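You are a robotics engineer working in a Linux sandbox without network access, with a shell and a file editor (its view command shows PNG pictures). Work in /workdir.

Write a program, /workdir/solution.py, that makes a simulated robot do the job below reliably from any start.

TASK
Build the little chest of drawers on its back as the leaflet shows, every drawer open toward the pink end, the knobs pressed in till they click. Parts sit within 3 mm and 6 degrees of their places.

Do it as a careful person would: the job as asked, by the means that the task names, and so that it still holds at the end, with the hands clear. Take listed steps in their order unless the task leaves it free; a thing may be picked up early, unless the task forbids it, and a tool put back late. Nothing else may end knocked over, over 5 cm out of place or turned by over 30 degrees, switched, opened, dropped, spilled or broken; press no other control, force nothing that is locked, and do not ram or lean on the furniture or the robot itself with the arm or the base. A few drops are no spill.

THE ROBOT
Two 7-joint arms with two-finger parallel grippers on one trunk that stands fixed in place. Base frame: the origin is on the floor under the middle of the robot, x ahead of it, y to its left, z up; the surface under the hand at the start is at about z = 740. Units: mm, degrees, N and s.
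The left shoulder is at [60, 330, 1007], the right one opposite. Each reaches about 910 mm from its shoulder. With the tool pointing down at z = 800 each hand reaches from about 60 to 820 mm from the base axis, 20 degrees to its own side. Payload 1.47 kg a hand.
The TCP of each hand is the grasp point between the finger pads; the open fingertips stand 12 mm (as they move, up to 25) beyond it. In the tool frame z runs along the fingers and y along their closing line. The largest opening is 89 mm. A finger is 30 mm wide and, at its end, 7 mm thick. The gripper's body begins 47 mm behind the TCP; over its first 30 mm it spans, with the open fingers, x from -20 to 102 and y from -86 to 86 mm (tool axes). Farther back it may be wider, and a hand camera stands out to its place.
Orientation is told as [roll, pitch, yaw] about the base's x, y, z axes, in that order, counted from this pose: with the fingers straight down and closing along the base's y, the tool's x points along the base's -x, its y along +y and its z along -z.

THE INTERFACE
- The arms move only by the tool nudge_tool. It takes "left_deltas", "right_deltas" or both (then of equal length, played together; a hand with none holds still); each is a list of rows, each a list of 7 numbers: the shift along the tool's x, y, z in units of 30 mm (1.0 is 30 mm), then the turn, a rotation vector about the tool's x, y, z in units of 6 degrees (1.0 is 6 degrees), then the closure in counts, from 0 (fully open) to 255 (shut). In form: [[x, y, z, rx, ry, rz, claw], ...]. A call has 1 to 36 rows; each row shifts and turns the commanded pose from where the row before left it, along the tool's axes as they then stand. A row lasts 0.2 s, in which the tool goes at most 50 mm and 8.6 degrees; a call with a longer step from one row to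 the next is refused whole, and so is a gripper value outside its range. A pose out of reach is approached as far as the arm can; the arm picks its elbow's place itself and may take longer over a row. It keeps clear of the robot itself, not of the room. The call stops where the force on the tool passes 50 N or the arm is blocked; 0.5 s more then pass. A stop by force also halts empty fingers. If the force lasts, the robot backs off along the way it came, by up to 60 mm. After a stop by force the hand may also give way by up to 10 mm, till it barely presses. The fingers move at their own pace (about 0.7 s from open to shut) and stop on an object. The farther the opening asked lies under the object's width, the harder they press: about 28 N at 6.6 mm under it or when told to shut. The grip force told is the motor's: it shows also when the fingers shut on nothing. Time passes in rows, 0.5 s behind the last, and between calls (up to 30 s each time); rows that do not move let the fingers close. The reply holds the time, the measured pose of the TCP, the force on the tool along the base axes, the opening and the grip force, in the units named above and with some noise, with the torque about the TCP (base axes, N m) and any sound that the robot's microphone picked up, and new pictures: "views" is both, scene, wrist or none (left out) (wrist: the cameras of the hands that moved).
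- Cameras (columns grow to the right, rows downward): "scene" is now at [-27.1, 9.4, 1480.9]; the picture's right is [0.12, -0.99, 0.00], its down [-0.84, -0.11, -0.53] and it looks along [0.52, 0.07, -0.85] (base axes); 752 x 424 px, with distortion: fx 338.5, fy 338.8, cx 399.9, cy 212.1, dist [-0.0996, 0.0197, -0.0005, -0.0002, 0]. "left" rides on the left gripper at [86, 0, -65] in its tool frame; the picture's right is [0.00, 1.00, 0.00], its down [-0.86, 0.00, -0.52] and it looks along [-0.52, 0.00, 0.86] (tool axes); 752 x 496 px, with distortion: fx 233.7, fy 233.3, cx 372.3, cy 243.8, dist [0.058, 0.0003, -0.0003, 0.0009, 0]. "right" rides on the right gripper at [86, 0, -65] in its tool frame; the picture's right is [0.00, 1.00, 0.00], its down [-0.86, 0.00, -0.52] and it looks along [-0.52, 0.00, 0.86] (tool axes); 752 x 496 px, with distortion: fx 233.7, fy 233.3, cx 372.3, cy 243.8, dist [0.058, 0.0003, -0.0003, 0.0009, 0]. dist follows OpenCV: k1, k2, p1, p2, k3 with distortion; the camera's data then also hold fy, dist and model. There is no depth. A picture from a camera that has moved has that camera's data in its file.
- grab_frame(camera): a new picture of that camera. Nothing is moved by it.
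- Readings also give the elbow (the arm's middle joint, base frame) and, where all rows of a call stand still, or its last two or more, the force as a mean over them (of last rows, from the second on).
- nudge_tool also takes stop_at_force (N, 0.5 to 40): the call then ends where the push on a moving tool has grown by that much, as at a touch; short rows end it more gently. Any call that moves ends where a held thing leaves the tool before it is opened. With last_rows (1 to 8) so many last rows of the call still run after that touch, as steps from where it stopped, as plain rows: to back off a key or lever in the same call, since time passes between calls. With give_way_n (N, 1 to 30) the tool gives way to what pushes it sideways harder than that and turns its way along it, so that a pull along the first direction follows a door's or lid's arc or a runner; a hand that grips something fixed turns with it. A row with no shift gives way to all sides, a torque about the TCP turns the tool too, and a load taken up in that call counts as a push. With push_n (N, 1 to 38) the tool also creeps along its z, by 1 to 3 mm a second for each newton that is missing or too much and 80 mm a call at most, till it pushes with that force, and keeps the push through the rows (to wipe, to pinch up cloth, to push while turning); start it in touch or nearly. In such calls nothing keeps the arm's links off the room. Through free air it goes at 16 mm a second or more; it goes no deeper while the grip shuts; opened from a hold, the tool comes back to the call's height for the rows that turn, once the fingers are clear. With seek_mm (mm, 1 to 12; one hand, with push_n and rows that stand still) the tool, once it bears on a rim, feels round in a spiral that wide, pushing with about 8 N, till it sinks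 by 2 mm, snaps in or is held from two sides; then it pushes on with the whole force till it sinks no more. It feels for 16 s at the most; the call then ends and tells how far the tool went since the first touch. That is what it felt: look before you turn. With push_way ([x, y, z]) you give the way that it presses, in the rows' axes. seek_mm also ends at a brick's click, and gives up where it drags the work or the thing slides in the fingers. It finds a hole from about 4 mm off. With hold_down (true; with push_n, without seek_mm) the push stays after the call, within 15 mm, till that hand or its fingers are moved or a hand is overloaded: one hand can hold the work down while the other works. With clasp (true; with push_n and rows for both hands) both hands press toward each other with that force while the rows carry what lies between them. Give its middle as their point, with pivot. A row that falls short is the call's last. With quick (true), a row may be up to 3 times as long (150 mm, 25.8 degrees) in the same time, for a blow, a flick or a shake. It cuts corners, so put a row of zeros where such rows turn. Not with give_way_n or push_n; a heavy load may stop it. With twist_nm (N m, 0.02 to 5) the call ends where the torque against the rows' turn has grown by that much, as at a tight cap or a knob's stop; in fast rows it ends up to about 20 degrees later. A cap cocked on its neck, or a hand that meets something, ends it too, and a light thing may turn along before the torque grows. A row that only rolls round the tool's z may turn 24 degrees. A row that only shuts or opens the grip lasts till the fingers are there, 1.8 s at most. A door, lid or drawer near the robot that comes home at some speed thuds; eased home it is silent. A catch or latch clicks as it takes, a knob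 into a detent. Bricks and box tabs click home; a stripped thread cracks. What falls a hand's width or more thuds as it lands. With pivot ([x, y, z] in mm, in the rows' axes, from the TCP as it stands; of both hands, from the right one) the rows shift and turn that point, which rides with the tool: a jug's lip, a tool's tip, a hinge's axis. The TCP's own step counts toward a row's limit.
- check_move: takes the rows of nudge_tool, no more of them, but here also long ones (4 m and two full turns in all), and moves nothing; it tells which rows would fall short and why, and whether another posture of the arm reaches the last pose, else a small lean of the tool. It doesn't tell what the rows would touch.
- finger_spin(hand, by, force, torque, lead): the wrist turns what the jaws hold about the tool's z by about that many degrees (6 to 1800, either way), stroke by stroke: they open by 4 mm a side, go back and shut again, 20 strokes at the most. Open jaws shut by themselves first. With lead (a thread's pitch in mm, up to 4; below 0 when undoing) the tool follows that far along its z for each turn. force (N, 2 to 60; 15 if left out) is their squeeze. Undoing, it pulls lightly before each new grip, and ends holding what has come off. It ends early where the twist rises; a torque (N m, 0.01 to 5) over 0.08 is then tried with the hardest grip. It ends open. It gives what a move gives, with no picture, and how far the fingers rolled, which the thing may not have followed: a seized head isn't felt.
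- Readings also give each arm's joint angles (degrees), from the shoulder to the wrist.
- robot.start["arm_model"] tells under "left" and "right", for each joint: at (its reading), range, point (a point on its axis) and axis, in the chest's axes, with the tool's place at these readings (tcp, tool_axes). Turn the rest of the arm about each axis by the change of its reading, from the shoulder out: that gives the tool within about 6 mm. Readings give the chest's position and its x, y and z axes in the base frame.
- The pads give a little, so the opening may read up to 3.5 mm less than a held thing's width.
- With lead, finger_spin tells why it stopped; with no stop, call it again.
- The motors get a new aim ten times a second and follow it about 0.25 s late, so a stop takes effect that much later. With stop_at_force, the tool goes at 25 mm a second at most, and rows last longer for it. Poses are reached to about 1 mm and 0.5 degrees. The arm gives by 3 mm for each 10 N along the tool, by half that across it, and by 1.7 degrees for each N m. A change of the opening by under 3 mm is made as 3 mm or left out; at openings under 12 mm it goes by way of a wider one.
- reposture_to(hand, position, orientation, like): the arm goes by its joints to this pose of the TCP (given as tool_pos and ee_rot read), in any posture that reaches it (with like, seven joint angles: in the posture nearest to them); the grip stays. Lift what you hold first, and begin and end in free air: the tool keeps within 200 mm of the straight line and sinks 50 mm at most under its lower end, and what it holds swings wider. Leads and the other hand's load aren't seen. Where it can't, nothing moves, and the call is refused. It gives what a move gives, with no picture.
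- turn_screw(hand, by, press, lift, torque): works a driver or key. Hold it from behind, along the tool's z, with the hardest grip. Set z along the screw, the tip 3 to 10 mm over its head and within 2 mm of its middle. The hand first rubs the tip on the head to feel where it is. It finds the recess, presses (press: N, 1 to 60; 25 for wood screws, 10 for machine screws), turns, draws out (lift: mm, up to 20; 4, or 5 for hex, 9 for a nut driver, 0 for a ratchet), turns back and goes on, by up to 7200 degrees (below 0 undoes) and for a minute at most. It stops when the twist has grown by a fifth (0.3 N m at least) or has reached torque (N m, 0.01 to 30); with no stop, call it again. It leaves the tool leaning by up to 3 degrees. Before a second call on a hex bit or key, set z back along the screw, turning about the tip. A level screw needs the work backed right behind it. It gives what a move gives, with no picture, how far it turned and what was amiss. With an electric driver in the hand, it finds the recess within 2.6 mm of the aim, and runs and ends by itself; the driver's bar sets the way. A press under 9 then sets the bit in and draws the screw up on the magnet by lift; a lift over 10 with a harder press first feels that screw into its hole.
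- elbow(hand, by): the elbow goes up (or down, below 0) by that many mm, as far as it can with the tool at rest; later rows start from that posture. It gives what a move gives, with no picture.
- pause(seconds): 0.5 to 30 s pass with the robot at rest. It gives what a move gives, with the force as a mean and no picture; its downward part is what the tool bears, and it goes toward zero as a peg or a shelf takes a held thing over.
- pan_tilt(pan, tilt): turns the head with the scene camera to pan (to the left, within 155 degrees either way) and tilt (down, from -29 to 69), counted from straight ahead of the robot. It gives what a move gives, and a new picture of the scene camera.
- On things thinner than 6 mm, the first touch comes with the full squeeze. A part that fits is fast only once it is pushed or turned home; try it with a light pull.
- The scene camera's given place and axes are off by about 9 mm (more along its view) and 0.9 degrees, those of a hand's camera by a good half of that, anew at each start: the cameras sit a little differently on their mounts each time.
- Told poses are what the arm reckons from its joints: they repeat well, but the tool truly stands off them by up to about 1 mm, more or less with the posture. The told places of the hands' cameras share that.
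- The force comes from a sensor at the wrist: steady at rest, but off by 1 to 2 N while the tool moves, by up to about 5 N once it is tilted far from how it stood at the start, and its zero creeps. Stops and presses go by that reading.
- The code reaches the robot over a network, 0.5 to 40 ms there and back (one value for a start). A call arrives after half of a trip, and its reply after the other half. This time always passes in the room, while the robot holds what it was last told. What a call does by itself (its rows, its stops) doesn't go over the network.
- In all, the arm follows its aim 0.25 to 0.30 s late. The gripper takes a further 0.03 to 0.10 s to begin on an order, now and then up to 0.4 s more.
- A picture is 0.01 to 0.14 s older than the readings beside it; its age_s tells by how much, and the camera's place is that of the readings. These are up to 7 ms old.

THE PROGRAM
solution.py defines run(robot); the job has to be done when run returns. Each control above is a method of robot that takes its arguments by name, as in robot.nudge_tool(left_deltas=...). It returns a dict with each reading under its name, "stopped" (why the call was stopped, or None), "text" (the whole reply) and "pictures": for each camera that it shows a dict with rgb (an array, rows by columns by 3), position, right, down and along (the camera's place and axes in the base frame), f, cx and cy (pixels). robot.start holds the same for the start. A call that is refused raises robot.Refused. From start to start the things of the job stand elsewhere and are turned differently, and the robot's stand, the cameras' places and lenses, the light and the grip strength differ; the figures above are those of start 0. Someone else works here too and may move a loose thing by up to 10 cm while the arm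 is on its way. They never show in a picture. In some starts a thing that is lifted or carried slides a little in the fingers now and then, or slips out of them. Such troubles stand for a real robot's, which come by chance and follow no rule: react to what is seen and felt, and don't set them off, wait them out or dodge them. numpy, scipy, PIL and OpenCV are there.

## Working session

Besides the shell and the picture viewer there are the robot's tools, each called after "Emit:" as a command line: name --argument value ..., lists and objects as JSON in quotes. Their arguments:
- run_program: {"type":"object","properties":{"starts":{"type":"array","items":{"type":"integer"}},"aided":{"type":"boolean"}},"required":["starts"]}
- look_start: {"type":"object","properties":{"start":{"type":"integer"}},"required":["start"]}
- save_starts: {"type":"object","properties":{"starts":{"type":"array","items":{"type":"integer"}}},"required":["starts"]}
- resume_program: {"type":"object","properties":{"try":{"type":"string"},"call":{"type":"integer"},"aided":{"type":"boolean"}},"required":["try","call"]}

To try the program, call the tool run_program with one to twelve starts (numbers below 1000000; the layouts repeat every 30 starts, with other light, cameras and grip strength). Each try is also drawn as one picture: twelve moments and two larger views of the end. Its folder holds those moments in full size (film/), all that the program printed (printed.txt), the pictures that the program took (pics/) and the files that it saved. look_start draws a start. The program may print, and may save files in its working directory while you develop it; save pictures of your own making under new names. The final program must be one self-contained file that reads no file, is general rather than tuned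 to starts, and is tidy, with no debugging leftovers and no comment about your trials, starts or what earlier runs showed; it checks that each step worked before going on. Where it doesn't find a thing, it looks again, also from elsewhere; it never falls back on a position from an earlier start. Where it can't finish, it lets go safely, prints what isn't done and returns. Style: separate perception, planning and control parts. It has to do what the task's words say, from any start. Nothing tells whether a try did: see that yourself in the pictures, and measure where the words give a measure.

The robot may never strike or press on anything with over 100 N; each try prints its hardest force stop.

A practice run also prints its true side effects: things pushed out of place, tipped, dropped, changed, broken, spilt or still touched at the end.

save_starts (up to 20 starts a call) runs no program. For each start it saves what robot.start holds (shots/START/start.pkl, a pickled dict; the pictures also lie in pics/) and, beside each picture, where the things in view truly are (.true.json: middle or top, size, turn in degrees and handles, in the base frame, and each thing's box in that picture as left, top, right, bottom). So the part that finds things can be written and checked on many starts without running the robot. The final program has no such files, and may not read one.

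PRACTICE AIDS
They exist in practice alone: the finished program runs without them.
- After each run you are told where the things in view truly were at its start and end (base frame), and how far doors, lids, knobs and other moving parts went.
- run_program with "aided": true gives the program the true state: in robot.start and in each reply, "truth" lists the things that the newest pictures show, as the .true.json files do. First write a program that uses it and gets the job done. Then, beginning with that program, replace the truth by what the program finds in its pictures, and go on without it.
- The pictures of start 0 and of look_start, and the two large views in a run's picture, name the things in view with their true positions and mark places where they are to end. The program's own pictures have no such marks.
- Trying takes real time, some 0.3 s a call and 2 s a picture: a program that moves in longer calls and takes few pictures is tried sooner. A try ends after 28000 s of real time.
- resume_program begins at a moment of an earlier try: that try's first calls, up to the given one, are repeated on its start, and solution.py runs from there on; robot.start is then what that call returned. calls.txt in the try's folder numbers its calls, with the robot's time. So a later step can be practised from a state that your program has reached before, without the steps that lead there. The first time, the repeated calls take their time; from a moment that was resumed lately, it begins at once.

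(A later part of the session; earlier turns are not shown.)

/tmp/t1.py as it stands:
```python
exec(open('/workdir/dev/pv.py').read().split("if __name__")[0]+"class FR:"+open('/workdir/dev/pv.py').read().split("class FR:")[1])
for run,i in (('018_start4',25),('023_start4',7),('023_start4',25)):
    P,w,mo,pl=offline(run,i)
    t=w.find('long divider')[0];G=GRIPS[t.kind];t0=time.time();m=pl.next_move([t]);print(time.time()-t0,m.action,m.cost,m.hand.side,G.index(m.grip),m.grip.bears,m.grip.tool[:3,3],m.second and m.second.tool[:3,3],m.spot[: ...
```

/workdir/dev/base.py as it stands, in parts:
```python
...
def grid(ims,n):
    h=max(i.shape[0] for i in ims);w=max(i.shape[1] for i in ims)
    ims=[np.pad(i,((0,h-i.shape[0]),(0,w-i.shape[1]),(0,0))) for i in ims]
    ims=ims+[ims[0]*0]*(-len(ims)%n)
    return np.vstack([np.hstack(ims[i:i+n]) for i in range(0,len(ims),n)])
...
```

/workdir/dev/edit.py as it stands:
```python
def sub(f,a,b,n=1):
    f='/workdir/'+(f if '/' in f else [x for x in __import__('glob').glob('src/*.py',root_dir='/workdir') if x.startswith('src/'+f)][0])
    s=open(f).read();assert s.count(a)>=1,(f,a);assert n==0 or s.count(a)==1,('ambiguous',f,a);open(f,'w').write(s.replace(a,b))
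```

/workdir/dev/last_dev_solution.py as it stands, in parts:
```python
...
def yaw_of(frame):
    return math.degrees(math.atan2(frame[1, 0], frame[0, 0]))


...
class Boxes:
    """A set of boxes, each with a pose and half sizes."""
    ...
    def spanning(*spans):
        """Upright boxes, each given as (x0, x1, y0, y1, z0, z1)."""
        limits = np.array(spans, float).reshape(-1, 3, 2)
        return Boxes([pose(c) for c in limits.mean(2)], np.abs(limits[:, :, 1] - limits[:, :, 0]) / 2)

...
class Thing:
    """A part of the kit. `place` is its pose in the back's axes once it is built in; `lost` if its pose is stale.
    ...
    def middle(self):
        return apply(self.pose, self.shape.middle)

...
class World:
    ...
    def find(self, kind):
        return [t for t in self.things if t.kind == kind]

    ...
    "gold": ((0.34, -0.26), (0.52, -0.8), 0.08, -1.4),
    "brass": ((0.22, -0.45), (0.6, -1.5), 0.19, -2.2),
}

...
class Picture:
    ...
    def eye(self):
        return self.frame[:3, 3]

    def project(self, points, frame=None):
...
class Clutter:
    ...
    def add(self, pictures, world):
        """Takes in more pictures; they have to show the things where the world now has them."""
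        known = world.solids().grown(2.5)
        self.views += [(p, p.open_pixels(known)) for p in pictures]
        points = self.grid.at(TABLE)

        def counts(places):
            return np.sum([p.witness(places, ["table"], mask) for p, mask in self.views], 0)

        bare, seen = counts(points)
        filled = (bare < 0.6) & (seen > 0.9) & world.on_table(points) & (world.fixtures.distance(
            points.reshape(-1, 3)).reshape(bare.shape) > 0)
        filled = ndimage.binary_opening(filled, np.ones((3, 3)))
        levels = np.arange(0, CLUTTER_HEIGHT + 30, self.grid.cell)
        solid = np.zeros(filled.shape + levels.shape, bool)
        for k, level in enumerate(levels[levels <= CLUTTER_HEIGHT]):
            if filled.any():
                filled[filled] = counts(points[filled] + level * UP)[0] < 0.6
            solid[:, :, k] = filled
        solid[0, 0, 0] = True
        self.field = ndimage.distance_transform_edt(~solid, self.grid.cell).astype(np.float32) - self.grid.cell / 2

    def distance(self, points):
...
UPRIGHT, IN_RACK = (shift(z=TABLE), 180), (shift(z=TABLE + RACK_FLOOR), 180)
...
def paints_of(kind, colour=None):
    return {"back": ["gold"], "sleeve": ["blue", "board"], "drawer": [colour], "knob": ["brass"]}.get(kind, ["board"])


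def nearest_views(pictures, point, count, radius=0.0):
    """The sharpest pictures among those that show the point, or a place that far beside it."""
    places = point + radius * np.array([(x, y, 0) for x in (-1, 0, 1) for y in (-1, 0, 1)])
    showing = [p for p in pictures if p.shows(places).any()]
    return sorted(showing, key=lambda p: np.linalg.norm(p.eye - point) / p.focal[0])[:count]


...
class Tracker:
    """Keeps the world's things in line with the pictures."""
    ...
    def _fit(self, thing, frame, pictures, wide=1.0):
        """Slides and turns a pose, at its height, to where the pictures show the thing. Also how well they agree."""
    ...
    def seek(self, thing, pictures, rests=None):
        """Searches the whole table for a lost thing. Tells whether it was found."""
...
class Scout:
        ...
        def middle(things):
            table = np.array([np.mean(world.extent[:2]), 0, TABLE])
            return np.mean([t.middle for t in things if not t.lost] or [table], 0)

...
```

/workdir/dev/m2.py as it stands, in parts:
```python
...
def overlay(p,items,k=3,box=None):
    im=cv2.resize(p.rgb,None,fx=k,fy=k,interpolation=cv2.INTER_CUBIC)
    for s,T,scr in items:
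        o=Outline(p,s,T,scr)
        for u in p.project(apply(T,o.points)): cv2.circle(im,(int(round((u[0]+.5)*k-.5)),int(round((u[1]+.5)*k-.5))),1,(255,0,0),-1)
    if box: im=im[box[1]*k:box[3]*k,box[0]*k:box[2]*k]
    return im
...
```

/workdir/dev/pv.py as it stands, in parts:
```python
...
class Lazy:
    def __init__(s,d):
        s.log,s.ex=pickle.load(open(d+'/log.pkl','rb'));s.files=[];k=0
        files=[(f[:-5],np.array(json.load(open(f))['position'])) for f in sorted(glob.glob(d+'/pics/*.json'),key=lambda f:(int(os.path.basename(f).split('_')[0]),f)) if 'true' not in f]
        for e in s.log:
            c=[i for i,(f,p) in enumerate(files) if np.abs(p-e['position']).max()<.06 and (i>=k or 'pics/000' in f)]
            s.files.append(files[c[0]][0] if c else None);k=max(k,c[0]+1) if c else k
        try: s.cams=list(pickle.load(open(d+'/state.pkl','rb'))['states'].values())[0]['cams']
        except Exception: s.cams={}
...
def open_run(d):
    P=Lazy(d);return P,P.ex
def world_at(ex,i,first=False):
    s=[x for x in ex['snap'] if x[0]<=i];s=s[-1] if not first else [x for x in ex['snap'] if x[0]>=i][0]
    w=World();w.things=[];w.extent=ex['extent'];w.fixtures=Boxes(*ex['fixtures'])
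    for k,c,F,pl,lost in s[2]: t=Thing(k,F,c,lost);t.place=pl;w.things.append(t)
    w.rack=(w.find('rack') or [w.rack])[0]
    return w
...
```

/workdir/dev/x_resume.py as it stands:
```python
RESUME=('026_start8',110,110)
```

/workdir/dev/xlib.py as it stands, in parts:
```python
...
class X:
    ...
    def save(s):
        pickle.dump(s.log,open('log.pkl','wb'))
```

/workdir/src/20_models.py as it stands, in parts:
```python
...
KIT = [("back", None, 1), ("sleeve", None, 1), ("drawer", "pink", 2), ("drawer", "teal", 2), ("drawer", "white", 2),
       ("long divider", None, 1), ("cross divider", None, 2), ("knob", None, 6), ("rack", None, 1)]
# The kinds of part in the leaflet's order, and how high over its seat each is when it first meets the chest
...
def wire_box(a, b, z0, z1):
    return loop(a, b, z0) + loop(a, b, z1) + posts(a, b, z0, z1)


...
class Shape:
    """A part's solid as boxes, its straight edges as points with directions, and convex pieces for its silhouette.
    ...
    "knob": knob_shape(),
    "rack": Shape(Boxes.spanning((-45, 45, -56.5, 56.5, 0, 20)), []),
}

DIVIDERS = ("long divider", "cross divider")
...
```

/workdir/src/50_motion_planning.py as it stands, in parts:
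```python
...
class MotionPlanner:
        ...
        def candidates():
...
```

View /workdir/v/a.png

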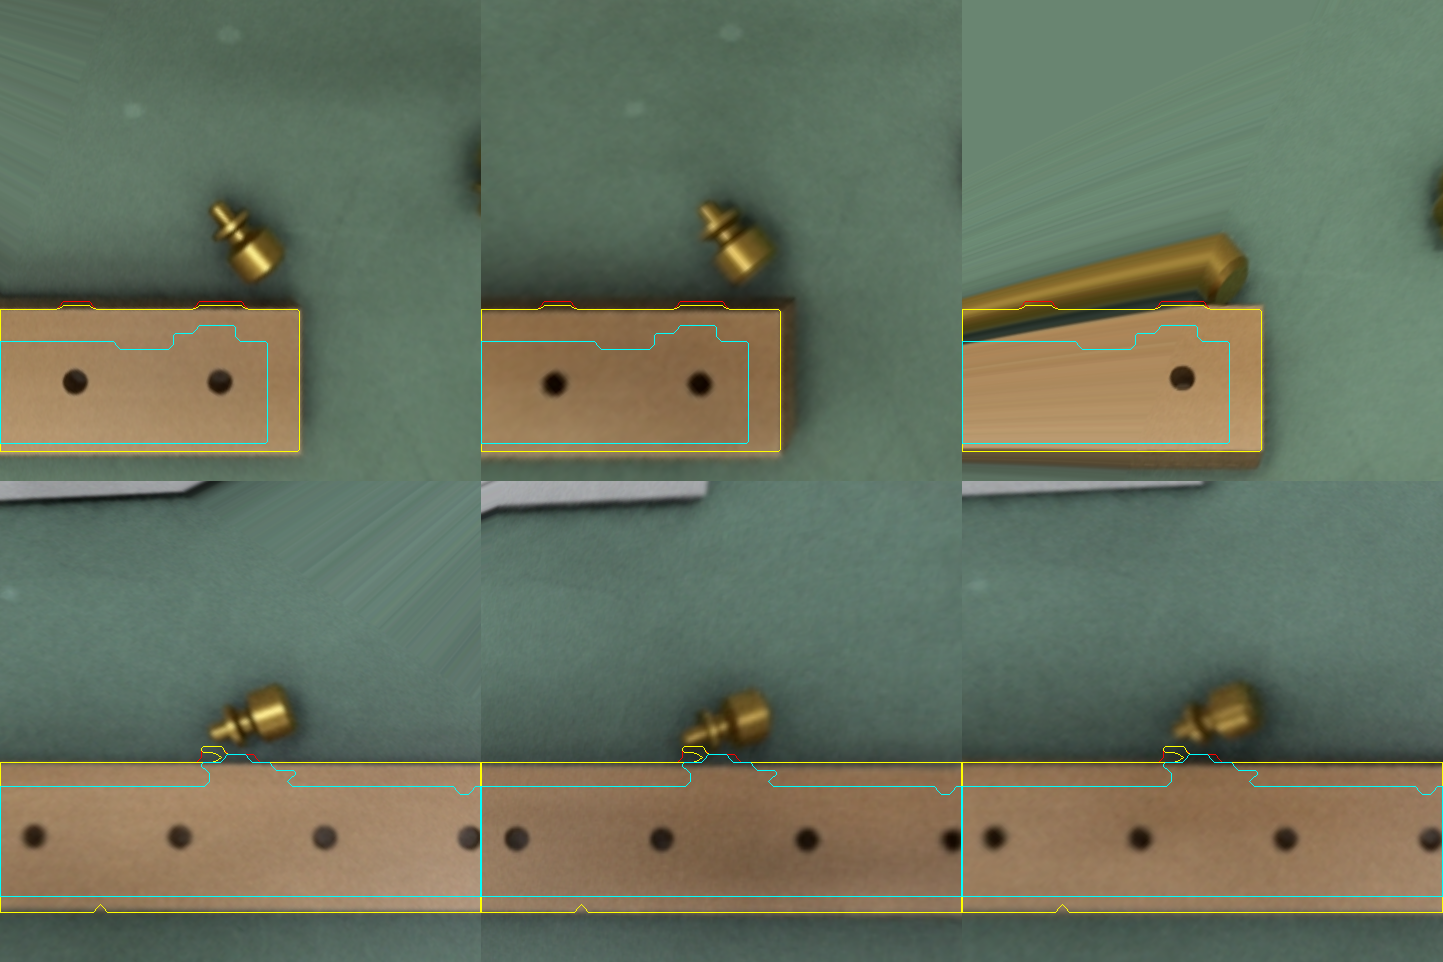

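```bash
cd /workdir; python3 - <<'E'
exec(open('/workdir/dev/edit.py').read())
sub('30','''    "brass": ((0.22, -0.45), (0.6, -1.5), 0.19, -2.2),
''','''    "wood": ((0.42, -0.12), (0.56, -0.42), 0.08, -2.0),
    "brass": ((0.22, -0.45), (0.62, -1.9), 0.19, -2.2),
    "mirroring brass": ((-0.25, -0.62), (0.85, -0.58), 0.17, -2.2),
    "glinting brass": ((0.21, -0.08), (0.33, -0.45), 0.08, 0.3),
''')
sub('40','''    return {"back": ["gold"], "sleeve": ["blue", "board"], "drawer": [colour], "knob": ["brass"]}.get(kind, ["board"])''',
'''    return {"back": ["gold"], "sleeve": ["blue", "board"], "drawer": [colour], "strip": ["wood"],
            "knob": ["brass", "mirroring brass", "glinting brass"]}.get(kind, ["board"])''')
sub('45','["brass"]','paints_of("knob")',0)
sub('20','("knob", None, 6), ("rack", None, 1)]','("knob", None, 6), ("rack", None, 1), ("strip", None, 1)]')
sub('20','''0, 20)), []),
''','''0, 20)), []),
    "strip": Shape(Boxes.spanning((-108, 108, -19, 19, 0, 12)), wire_box(108, 19, 0, 12)),
''')
sub('35','''        self.field = ndimage.distance_transform_edt(~solid, self.grid.cell).astype(np.float32) - self.grid.cell / 2
''','''        outside, inside = (ndimage.distance_transform_edt(mask) for mask in (~solid, solid))
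        self.field = (self.grid.cell * np.where(solid, 0.5 - inside, outside - 0.5)).astype(np.float32)
''')
E
cat > /tmp/s1.py <<'E'
exec(open('/tmp/t1.py').read().split('\n')[0])
ims=[]
for run in sorted(glob.glob('runs/0[23]*_start*')):
    if not os.path.exists(run+'/log.pkl') or run[5:8] not in ('032','026','023','018'): continue
    try:
        P,ex=open_run(run);w=world_at(ex,14);V=[P[i] for i in range(4,14)]
    except Exception as e: print(run,e);continue
    for p in V: p.camera.correction=P.cams[p.name][0]
    s=Thing('strip',np.eye(4),lost=True);w.things.append(s);t0=time.time();tr=Tracker(w)
    c=tr.candidates(s,V,[UPRIGHT]);ok=tr.seek(s,V,[UPRIGHT]);l=w.find('long divider')[0].middle
    print(run,ok,[round(float(x[0]),2) for x in c],s.middle-l,round(yaw_of(s.pose),1),round(tr._fit(s,s.pose,V)[1],2),round(time.time()-t0,1))
    if run.endswith('032_start2'):
        for p in nearest_views(V,s.middle,2):
            c=p.project(s.middle[None])[0].astype(int);c=np.clip(c,130,(620,365));ims.append(overlay(p,[(s.shape,s.pose,None)],3,[c[0]-130,c[1]-130,c[0]+130,c[1]+130]))
vt.save('v/a.png',grid(ims,2))
E
python3 /tmp/s1.py
```

```text
runs/023_start4 True [0.76, 0.75, 0.51, 0.51] [138.64 -40.52 -54.81] 89.9 0.73 4.5
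runs/026_start6 True [0.79, 0.79, 0.55, 0.51] [  56.57 -413.16  -30.01] -90.0 0.55 4.5
runs/026_start7 True [0.7, 0.69, 0.5, 0.48] [  56.23 -416.59  -30.01] -89.9 0.65 4.6
runs/026_start8 True [0.8, 0.79, 0.55, 0.46] [  55.63 -412.71  -30.05] -89.9 0.54 4.5
runs/032_start0 True [0.76, 0.75, 0.52, 0.52] [  55.87 -411.96  -30.03] 90.0 0.45 4.7
runs/032_start1 True [0.73, 0.73, 0.5, 0.48] [  57.33 -412.64  -30.  ] -90.0 0.65 4.6
runs/032_start2 True [0.8, 0.79, 0.62, 0.6] [  56.83 -396.39  -30.  ] 89.7 0.58 4.4
```

View /workdir/v/a.png

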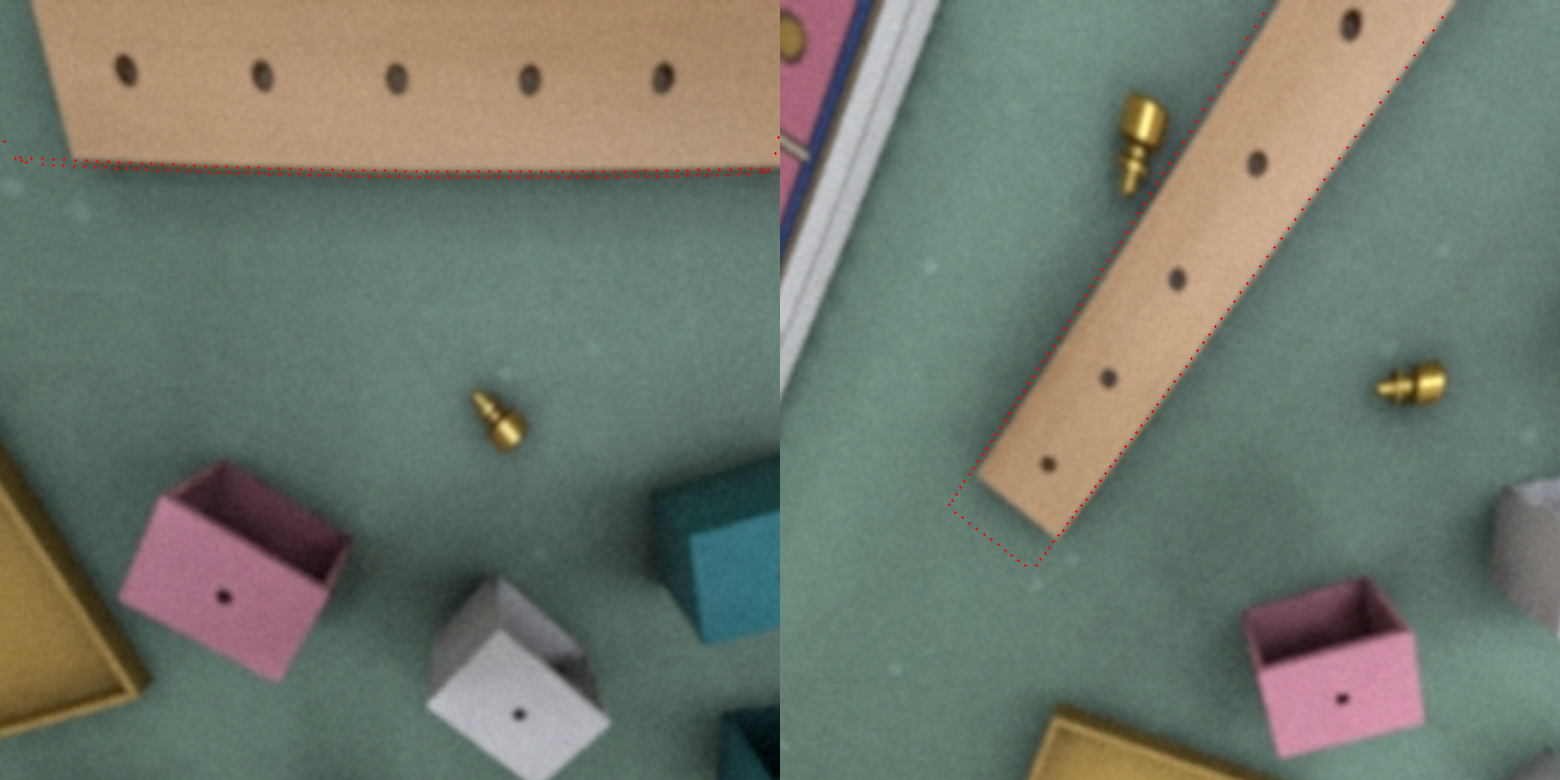

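```bash
cd /workdir; wc -l src/*.py; cat /tmp/s1.py; cat dev/mk.sh; cat build.sh
```

```text
    16 src/00_head.py
   151 src/10_geometry.py
   240 src/20_models.py
    96 src/25_world.py
   251 src/30_pictures.py
    89 src/35_room.py
   193 src/40_parts.py
   122 src/42_fallen.py
   260 src/45_tracking.py
   168 src/50_motion_planning.py
   382 src/60_move_planning.py
   177 src/70_control.py
   163 src/80_job.py
   284 src/85_fitter.py
   104 src/90_job.py
  2696 total
exec(open('/tmp/t1.py').read().split('\n')[0])
ims=[]
for run in sorted(glob.glob('runs/0[23]*_start*')):
    if not os.path.exists(run+'/log.pkl') or run[5:8] not in ('032','026','023','018'): continue
    try:
        P,ex=open_run(run);w=world_at(ex,14);V=[P[i] for i in range(4,14)]
    except Exception as e: print(run,e);continue
    for p in V: p.camera.correction=P.cams[p.name][0]
    s=Thing('strip',np.eye(4),lost=True);w.things.append(s);t0=time.time();tr=Tracker(w)
    c=tr.candidates(s,V,[UPRIGHT]);ok=tr.seek(s,V,[UPRIGHT]);l=w.find('long divider')[0].middle
    print(run,ok,[round(float(x[0]),2) for x in c],s.middle-l,round(yaw_of(s.pose),1),round(tr._fit(s,s.pose,V)[1],2),round(time.time()-t0,1))
    if run.endswith('032_start2'):
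        for p in nearest_views(V,s.middle,2):
            c=p.project(s.middle[None])[0].astype(int);c=np.clip(c,130,(620,365));ims.append(overlay(p,[(s.shape,s.pose,None)],3,[c[0]-130,c[1]-130,c[0]+130,c[1]+130]))
vt.save('v/a.png',grid(ims,2))
#!/bin/bash
# dev build; mk.sh [run key] builds for resuming there and prints the call to resume at
cd /workdir
if [ -n "$1" ]; then
c=$(python3 -c "
import pickle
t=pickle.load(open('runs/$1/state.pkl','rb'))['states'][$2]['readings']['time_s']
print(min((abs(float(l.split()[1])-t),int(l.split()[0])) for l in open('runs/$1/calls.txt') if l.split()[0].isdigit())[1])")
echo "RESUME=('$1',$2,$c)" > dev/x_resume.py; echo call $c; ./build.sh dev/x_resume.py dev/x_common.py dev/x_log.py "${@:3}"; else ./build.sh dev/x_common.py dev/x_log.py "${@:3}"; fi
#!/bin/bash
# usage: build.sh [extra dev files appended]
cd /workdir && cat src/*.py "$@" > solution.py && python3 -c "import ast;ast.parse(open('solution.py').read())" && wc -l solution.py
```

```bash
cd /workdir; cat src/00_head.py src/20_models.py src/25_world.py
```

```text
"""Builds the six-drawer chest on its back, as its leaflet shows.

Lengths are in mm and angles in degrees. Poses are 4 x 4 matrices in the robot's base frame.
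The file has five parts: geometry, the models of the parts and the robot, perception, planning,
and control, which ends with the job itself.
"""
import functools
import itertools
import math
import re

import cv2
import numpy as np
from scipy import ndimage
from scipy.spatial.transform import Rotation


# ======================================================================================
# Models: the parts of the kit, the gripper and the arm
# ======================================================================================

TABLE = 740.0            # height of the work surface
DEPTH = 60.0             # height of the sleeve, the dividers and the drawers
FLOOR = 3.0              # thickness of the back's floor
RACK_FLOOR = 6.0         # the dividers stand this far over the table in their rack
RACK_PITCH = 36.5        # and this far apart
COLUMN, ROW = 29.5, 43.0  # the cells' middles lie at +-COLUMN, and at 0 and +-ROW
ROWS = {"pink": -ROW, "white": 0.0, "teal": ROW}    # drawers open toward -y, the pink end

# A knob as (height, radius) pairs, from the head's top to the peg's tip; the head's middle is at 0.
KNOB_PROFILE = np.array([(4.5, 6.0), (3.5, 7.0), (-4.5, 7.0), (-6.3, 3.2), (-9.5, 3.2), (-9.5, 5.3), (-11.5, 5.3),
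                         (-11.5, 2.1), (-16.7, 2.1), (-17.5, 1.4)])
KNOB_RADIUS, KNOB_TOP, KNOB_COLLAR, KNOB_TIP = 7.0, 4.5, 11.5, 17.5

KIT = [("back", None, 1), ("sleeve", None, 1), ("drawer", "pink", 2), ("drawer", "teal", 2), ("drawer", "white", 2),
       ("long divider", None, 1), ("cross divider", None, 2), ("knob", None, 6), ("rack", None, 1), ("strip", None, 1)]
# The kinds of part in the leaflet's order, and how high over its seat each is when it first meets the chest
ENTRY = {"sleeve": 13.0, "long divider": DEPTH, "cross divider": DEPTH, "drawer": DEPTH, "knob": KNOB_TIP - KNOB_COLLAR}


def loop(a, b, z):
    corners = [(a, b, z), (-a, b, z), (-a, -b, z), (a, -b, z)]
    return list(zip(corners, corners[1:] + corners[:1]))


def posts(a, b, z0, z1):
    return [((i * a, j * b, z0), (i * a, j * b, z1)) for i in (1, -1) for j in (1, -1)]


def wire_box(a, b, z0, z1):
    return loop(a, b, z0) + loop(a, b, z1) + posts(a, b, z0, z1)


def walls(a, b, inner_a, inner_b, z0, z1):
    return Boxes.spanning((inner_a, a, -b, b, z0, z1), (-a, -inner_a, -b, b, z0, z1),
                          (-a, a, inner_b, b, z0, z1), (-a, a, -b, -inner_b, z0, z1))


class Shape:
    """A part's solid as boxes, its straight edges as points with directions, and convex pieces for its silhouette.

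    `skin` holds points on its surface, and `core` points within its pieces."""

    def __init__(self, boxes, lines, spacing=3.0, coarseness=12.0, pieces=None):
        self.boxes = boxes
        self.skin = boxes.surface(coarseness)
        self.hull = Boxes.spanning(np.c_[self.skin.min(0), self.skin.max(0)].ravel())
        self.middle, self.half = self.hull.frames[0, :3, 3], self.hull.halves[0]
        self.pieces = self.hull.corners() if pieces is None else pieces
        shares = 0.5 + 0.45 * np.cos(np.outer(np.arange(1, 41), (0.8192, 0.671, 0.5497)) % 1 * math.pi)
        self.core = np.array([low + share * (high - low) for share, low, high in zip(
            shares, itertools.cycle(self.pieces.min(1)), itertools.cycle(self.pieces.max(1)))])
        self.points, self.tangents = np.zeros((0, 3)), np.zeros((0, 3))
        for start, end in np.array(lines, float).reshape(-1, 2, 3):
            length, way = np.linalg.norm(end - start), unit(end - start)
            count = max(1, int((length - 3) / spacing))
            steps = 1.5 + (np.arange(count) + 0.5) / count * (length - 3)
            self.points = np.vstack([self.points, start + steps[:, None] * way])
            self.tangents = np.vstack([self.tangents, np.tile(way, (count, 1))])


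def back_shape():
    boxes = walls(65.9, 71.5, 63.1, 68.7, 0, 16) + Boxes.spanning((-65.9, 65.9, -71.5, 71.5, 0, FLOOR))
    return Shape(boxes, wire_box(65.9, 71.5, 0, 16) + loop(63.1, 68.7, 16) + loop(63.1, 68.7, FLOOR))


def sleeve_shape():
    """A blue wall, lined with panels; the gaps between the panels are the grooves."""
    boxes, lines = walls(62.45, 68, 59.45, 65, 0, DEPTH), wire_box(62.45, 68, 0, DEPTH)
    for side in (1, -1):
        panels = [(side * 59.45, side * 57.6, a, b) for a, b in ((-65, -23.6), (-19.4, 19.4), (23.6, 65))]
        panels += [(a, b, side * 65, side * 63.15) for a, b in ((-57.6, -2.1), (2.1, 57.6))]
        for x0, x1, y0, y1 in panels:
            boxes += Boxes.spanning((x0, x1, y0, y1, 0, DEPTH))
            lengthwise = abs(y1 - y0) > abs(x1 - x0)
            outer, inner = (((x0, y0), (x0, y1)), ((x1, y0), (x1, y1))) if lengthwise else \
                (((x0, y0), (x1, y0)), ((x0, y1), (x1, y1)))
            lines += [[(*p, z) for p in ends] for ends, z in ((outer, DEPTH), (inner, DEPTH), (inner, 0))]
            lines += [((*p, 0), (*p, DEPTH)) for p in inner if min(abs(p[0]), abs(p[1])) < 30]
    return Shape(boxes, lines, pieces=walls(62.45, 68, 57.6, 63.15, 0, DEPTH).corners())


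def divider_shape(length, slots, slot_span):
    """A board along x with slots at the given places, each over the given heights."""
    half, (z0, z1) = length / 2, slot_span
    cuts = [-half] + [s + d for s in slots for d in (-2.1, 2.1)] + [half]
    open_z, shut_z = (DEPTH, 0) if z1 == DEPTH else (0, DEPTH)
    boxes = Boxes.spanning((-half, half, -1.5, 1.5, shut_z, z0 + z1 - open_z))
    lines = posts(half, 1.5, 0, DEPTH) + [((-half, y, shut_z), (half, y, shut_z)) for y in (-1.5, 1.5)]
    lines += [((x, -1.5, z), (x, 1.5, z)) for x in (-half, half) for z in (0, DEPTH)] * 4
    for a, b in zip(cuts[::2], cuts[1::2]):
        boxes += Boxes.spanning((a, b, -1.5, 1.5, z0, z1))
        lines += [((a, y, open_z), (b, y, open_z)) for y in (-1.5, 1.5)]
    lines += [((x, y, z0 + 3), (x, y, z1 - 3)) for x in cuts[1:-1] for y in (-1.5, 1.5)]
    return Shape(boxes, lines)


def drawer_shape():
    """A box that stands on its rear end, with its knob hole on top and its open side toward -y."""
    a, b, wall, front, bevel = 27.0, 19.0, 2.4, 4.0, 0.2
    boxes = Boxes.spanning((-a, a, -b, b, DEPTH - front, DEPTH), (-a, a, -b, b, 0, wall), (-a, a, b - wall, b, 0, DEPTH),
                           (-a, wall - a, -b, b, 0, DEPTH), (a - wall, a, -b, b, 0, DEPTH))
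    mouth = [(a - wall, -b, wall), (a - wall, -b, DEPTH - front), (wall - a, -b, DEPTH - front), (wall - a, -b, wall)]
    lines = wire_box(a - bevel, b - bevel, bevel, DEPTH - bevel) + list(zip(mouth, mouth[1:] + mouth[:1]))
    return Shape(boxes.grown(-bevel), lines, 2.0)


def knob_shape():
    angles = np.radians(np.arange(0, 360, 18))
    rings = [np.c_[r * np.cos(angles), r * np.sin(angles), np.full(len(angles), z)] for z, r in KNOB_PROFILE]
    boxes = Boxes.spanning((-7, 7, -7, 7, -4.5, 4.5), (-5, 5, -5, 5, -11.5, -4.5), (-2, 2, -2, 2, -17.5, -11.5))
    return Shape(boxes, [], coarseness=7.0, pieces=np.array([np.vstack(pair) for pair in zip(rings, rings[1:])]))


SHAPES = {
    "back": back_shape(),
    "sleeve": sleeve_shape(),
    "long divider": divider_shape(129, (-ROW / 2, ROW / 2), (DEPTH / 2, DEPTH)),
    "cross divider": divider_shape(118, (0,), (0, DEPTH / 2)),
    "drawer": drawer_shape(),
    "knob": knob_shape(),
    "rack": Shape(Boxes.spanning((-45, 45, -56.5, 56.5, 0, 20)), []),
    "strip": Shape(Boxes.spanning((-108, 108, -19, 19, 0, 12)), wire_box(108, 19, 0, 12)),
}

DIVIDERS = ("long divider", "cross divider")

WIDEST = 89.0


def fingertip(opening):
    """How far the fingertips stand beyond the TCP."""
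    return float(np.interp(opening, (0, 14, 19, 33, 47, 68, 89), (24.2, 25, 25, 24.5, 23, 18.9, 12)))


def finger_boxes(opening):
    """The pads, their brackets and their links, in the tool's axes."""
    tip, inner = fingertip(opening), opening / 2
    spans = [(-15, 15, inner, inner + 7, tip - 45, tip), (-8.5, 8.5, inner + 7, inner + 13, tip - 45, tip - 7),
             (-15, 15, inner, inner + 18, tip - 62, tip - 42), (-9, 9, inner + 8, 56 + 0.34 * opening, -95, tip - 62)]
    return Boxes.spanning(*[(x0, x1, s * y0, s * y1, z0, z1) for x0, x1, y0, y1, z0, z1 in spans for s in (1, -1)])


PALM = Boxes.spanning((-23, 23, -50, 50, -80, -47), (-38, 38, -52, 52, -180, -80), (-57, -30, -17, 17, -135, -73))
CAMERA_BODY = Boxes.spanning((70, 104, -18, 18, -106, -60), (35, 75, -6, 6, -125, -85))


@functools.lru_cache(maxsize=None)
def hand_shape(opening):
    """The whole hand at an opening in whole mm."""
    return Shape(finger_boxes(opening) + PALM + CAMERA_BODY, [], coarseness=16.0)


# Balls that cover the left arm: (joint that carries it, x, y and z from the shoulder with all joints at zero, radius)
ARM_BALLS = np.array([(2, 0, 0, 130, 64), (3, 10, 0, 220, 58), (3, 52, -12, 293, 56), (4, 52, 66, 293, 53),
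                      (4, -22, 66, 335, 52), (4, -25, 15, 375, 54), (5, -25, 0, 440, 48), (5, -25, 15, 510, 50),
                      (5, -25, 55, 570, 45), (5, -25, 55, 635, 46), (6, -25, -5, 635, 46), (6, -101, 0, 635, 54),
                      (6, -101, 0, 690, 44)], float)

# The robot's own stand: the arms' columns and the head's mast
STAND = Boxes.spanning((-10, 130, 260, 400, TABLE, 1080), (-10, 130, -400, -260, TABLE, 1080),
                       (-130, 30, -80, 80, TABLE, 1550))


class Arm:
    """Kinematics of a seven-joint arm with a spherical shoulder and an offset wrist."""

    def __init__(self, model, chest):
        self.limits = np.array(model["range"], float)
        self.limits[5, 0] = -4      # the wrist stays bent one way: the robot carries no load through to the other
        link, points, axes = np.eye(4), [], []
        for at, point, axis in zip(model["at"], np.array(model["point"]), unit(model["axis"])):
            points.append(apply(link, point))
            axes.append(link[:3, :3] @ axis)
            link = link @ pose(point) @ turn(*(-at * axis)) @ pose(-point)
        self.shoulder = apply(chest, points[0])
        self.balls = ARM_BALLS[:, 1:4] * (1, np.sign(self.shoulder[1]), 1)
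        self.signs = np.sign([axis[2 - k % 2] for k, axis in enumerate(axes)])
        self.points = (np.array(points) - points[0]) * (1, 0, 1)
        self.tool = pose((apply(link, model["tcp"]) - points[0]) * (1, 0, 1), np.diag([-1.0, -1.0, 1.0]))

    @staticmethod
    def _turns(axis, angles):
        return Rotation.from_euler(axis, np.reshape(angles, (-1, 1)), degrees=True).as_matrix()

    def links(self, joints):
        """For rows of joint angles: how each of the seven links is moved, indexed [link, row]."""
        angles = np.atleast_2d(joints) * self.signs
        link, result = np.tile(pose(self.shoulder), (len(angles), 1, 1)), []
        for k, point in enumerate(self.points):
            step = np.tile(np.eye(4), (len(angles), 1, 1))
            step[:, :3, :3] = self._turns("zy"[k % 2], angles[:, k])
            step[:, :3, 3] = point - step[:, :3, :3] @ point
            link = link @ step
            result.append(link)
        return np.array(result)

    def body(self, joints):
        """For rows of joint angles: the tool's poses and the middles of the arm's balls."""
        links = self.links(joints)
        carriers = links[ARM_BALLS[:, 0].astype(int) - 1]
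        balls = np.einsum("bnij,bj->nbi", carriers[:, :, :3, :3], self.balls)
        return links[6] @ self.tool, balls + carriers[:, :, :3, 3].transpose(1, 0, 2)

    def postures(self, tool, margin=8.0):
        """All joint angles that reach the pose, taken along the last joint's range."""
        last = np.arange(-170.0, 170.1, 1.0)
        hand = tool[:3, :3] @ self.tool[:3, :3].T @ self._turns("z", -last)
        elbow, forearm = self.points[3], self.points[5] - self.points[3]
        wrist = tool[:3, 3] - self.shoulder - hand @ (self.tool[:3, 3] - self.points[5])
        cosine = ((wrist ** 2).sum(1) - elbow @ elbow - forearm @ forearm) / (
            2 * np.linalg.norm(elbow) * np.linalg.norm(forearm))
        bend = np.degrees(np.arccos(np.clip(cosine, -1, 1)) + math.atan2(elbow[0], elbow[2])
                          - math.atan2(forearm[0], forearm[2]))
        bent = self._turns("y", bend)
        line, shaft = unit(elbow + bent @ forearm), bent[:, :, 2]
        lean = (line * shaft).sum(1, keepdims=True)
        aside = unit(shaft - lean * line)
        aim, hinge = unit(wrist), hand[:, :, 1]
        share = (aim * hinge).sum(1, keepdims=True)
        across = unit(hinge - share * aim)
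        swing = -lean * share / np.sqrt(np.maximum((1 - lean ** 2) * (1 - share ** 2), 1e-12))
        usable = (np.abs(cosine) < 0.96) & (np.abs(swing[:, 0]) < 1)
        found = []
        for side, flip in itertools.product((1, -1), (1, -1)):
            out = swing * across + side * np.sqrt(np.maximum(1 - swing ** 2, 0)) * np.cross(aim, across)
            upper = np.stack([aim, out, np.cross(aim, out)], 2) @ np.stack([line, aside, np.cross(line, aside)], 1)
            rest = (upper @ bent).transpose(0, 2, 1) @ hand
            angles = np.degrees([np.arctan2(flip * upper[:, 1, 2], flip * upper[:, 0, 2]),
                                 flip * np.arccos(np.clip(upper[:, 2, 2], -1, 1)),
                                 np.arctan2(flip * upper[:, 2, 1], -flip * upper[:, 2, 0]), np.radians(bend),
                                 np.arctan2(-rest[:, 0, 1], rest[:, 1, 1]),
                                 np.arctan2(-rest[:, 2, 0], rest[:, 2, 2]), np.radians(last)]).T
            found.append(angles[usable] * self.signs)
        found = np.concatenate(found)
        return found[((found > self.limits[:, 0] + margin) & (found < self.limits[:, 1] - margin)).all(1)]


class Thing:
    """A part of the kit. `place` is its pose in the back's axes once it is built in; `lost` if its pose is stale.

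    `troubles` counts the steps with it that failed, and `missed` lists the grips that failed to take it."""

    def __init__(self, kind, frame, colour=None, lost=False):
        self.kind, self.pose, self.colour, self.place = kind, frame, colour, None
        self.shape, self.lost, self.troubles, self.missed = SHAPES[kind], lost, 0, []

    def __str__(self):
        return f"{self.colour} {self.kind}" if self.kind == "drawer" else self.kind

    @property
    def middle(self):
        return apply(self.pose, self.shape.middle)

    @property
    def skin(self):
        return apply(self.pose, self.shape.skin)


class World:
    """What is known of the room: the parts, the wall and leaflets, and the low clutter on the table."""

    def __init__(self):
        self.things = [Thing(kind, np.eye(4), colour, lost=True) for kind, colour, count in KIT for _ in range(count)]
        self.find("back")[0].place = np.eye(4)
        self.rack = self.find("rack")[0]
        self.extent, self.fixtures, self.clutter = None, Boxes(), None

    def on_table(self, points, margin=0.0):
        x0, x1, y0, y1 = np.array(self.extent) + margin * np.array([1, -1, 1, -1])
        return (points[..., 0] > x0) & (points[..., 0] < x1) & (points[..., 1] > y0) & (points[..., 1] < y1)

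    def find(self, kind):
        return [t for t in self.things if t.kind == kind]

    def loose(self, *kinds):
        return [t for t in self.things if t.kind in kinds and t.place is None]

    @property
    def chest(self):
        """The back and all that is built into it."""
        return [t for t in self.things if t.place is not None]

    @property
    def base(self):
        """The part from which the chest's places are reckoned: the sleeve once it is in, until then the back."""
        return next(t for t in self.find("sleeve") + self.find("back") if t.place is not None)

    def seat(self, place):
        """The pose of a place of the chest."""
        return self.base.pose @ inverse(self.base.place) @ place

    def places_for(self, thing):
        """The free places of the chest that a part may take, in the back's axes."""
        if thing.kind == "drawer":
            places = [shift(x, ROWS[thing.colour], FLOOR) for x in (-COLUMN, COLUMN)]
        elif thing.kind == "knob":
            places = [shift(x, y, FLOOR + DEPTH + KNOB_COLLAR) @ turn(z=yaw)
                      for x in (-COLUMN, COLUMN) for y in ROWS.values() for yaw in range(0, 360, 15)]
        elif thing.kind == "cross divider":
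            places = [flat_pose(0, y, FLOOR, yaw) for y in (-ROW / 2, ROW / 2) for yaw in (0, 180)]
        else:
            places = [flat_pose(0, 0, FLOOR, yaw) for yaw in ((0, 180) if thing.kind == "sleeve" else (90, -90))]
        taken = [t.place for t in self.chest if t.kind == thing.kind]
        return [place for place in places if all(np.linalg.norm((place - other)[:2, 3]) > 10 for other in taken)]

    def place_reached(self, thing):
        """The free place that a loose part has sunk more than half way into; None if there is none."""
        for place in self.places_for(thing):
            offset = inverse(self.seat(place)) @ thing.pose
            if np.linalg.norm(offset[:2, 3]) < 3 and offset[2, 3] < 0.55 * ENTRY[thing.kind] and np.linalg.norm(
                    rotation_vector(offset)) < 8:
                return place
        return None

    def solids(self, skip=(), coarse=False, near=None, above=-math.inf):
        """The boxes of the things, or their hulls if `coarse`; only of those near a point and above a height."""
        boxes = Boxes()
        for thing in self.things:
            if thing not in skip and not thing.lost and (near is None or np.linalg.norm(thing.middle - near) < 260):
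                hull = thing.shape.hull.moved(thing.pose)
                if thing.middle[2] + np.abs(thing.pose[2, :3]) @ thing.shape.half > above:
                    boxes += hull if coarse else thing.shape.boxes.moved(thing.pose)
        return boxes

    def distance(self, points, solids, clutter=True):
        """How far each point is from the given solids, the fixtures and the clutter."""
        flat = points.reshape(-1, 3)
        result = (solids + self.fixtures).distance(flat)
        if clutter and self.clutter is not None:
            result = np.minimum(result, self.clutter.distance(flat))
        return result.reshape(points.shape[:-1])
```

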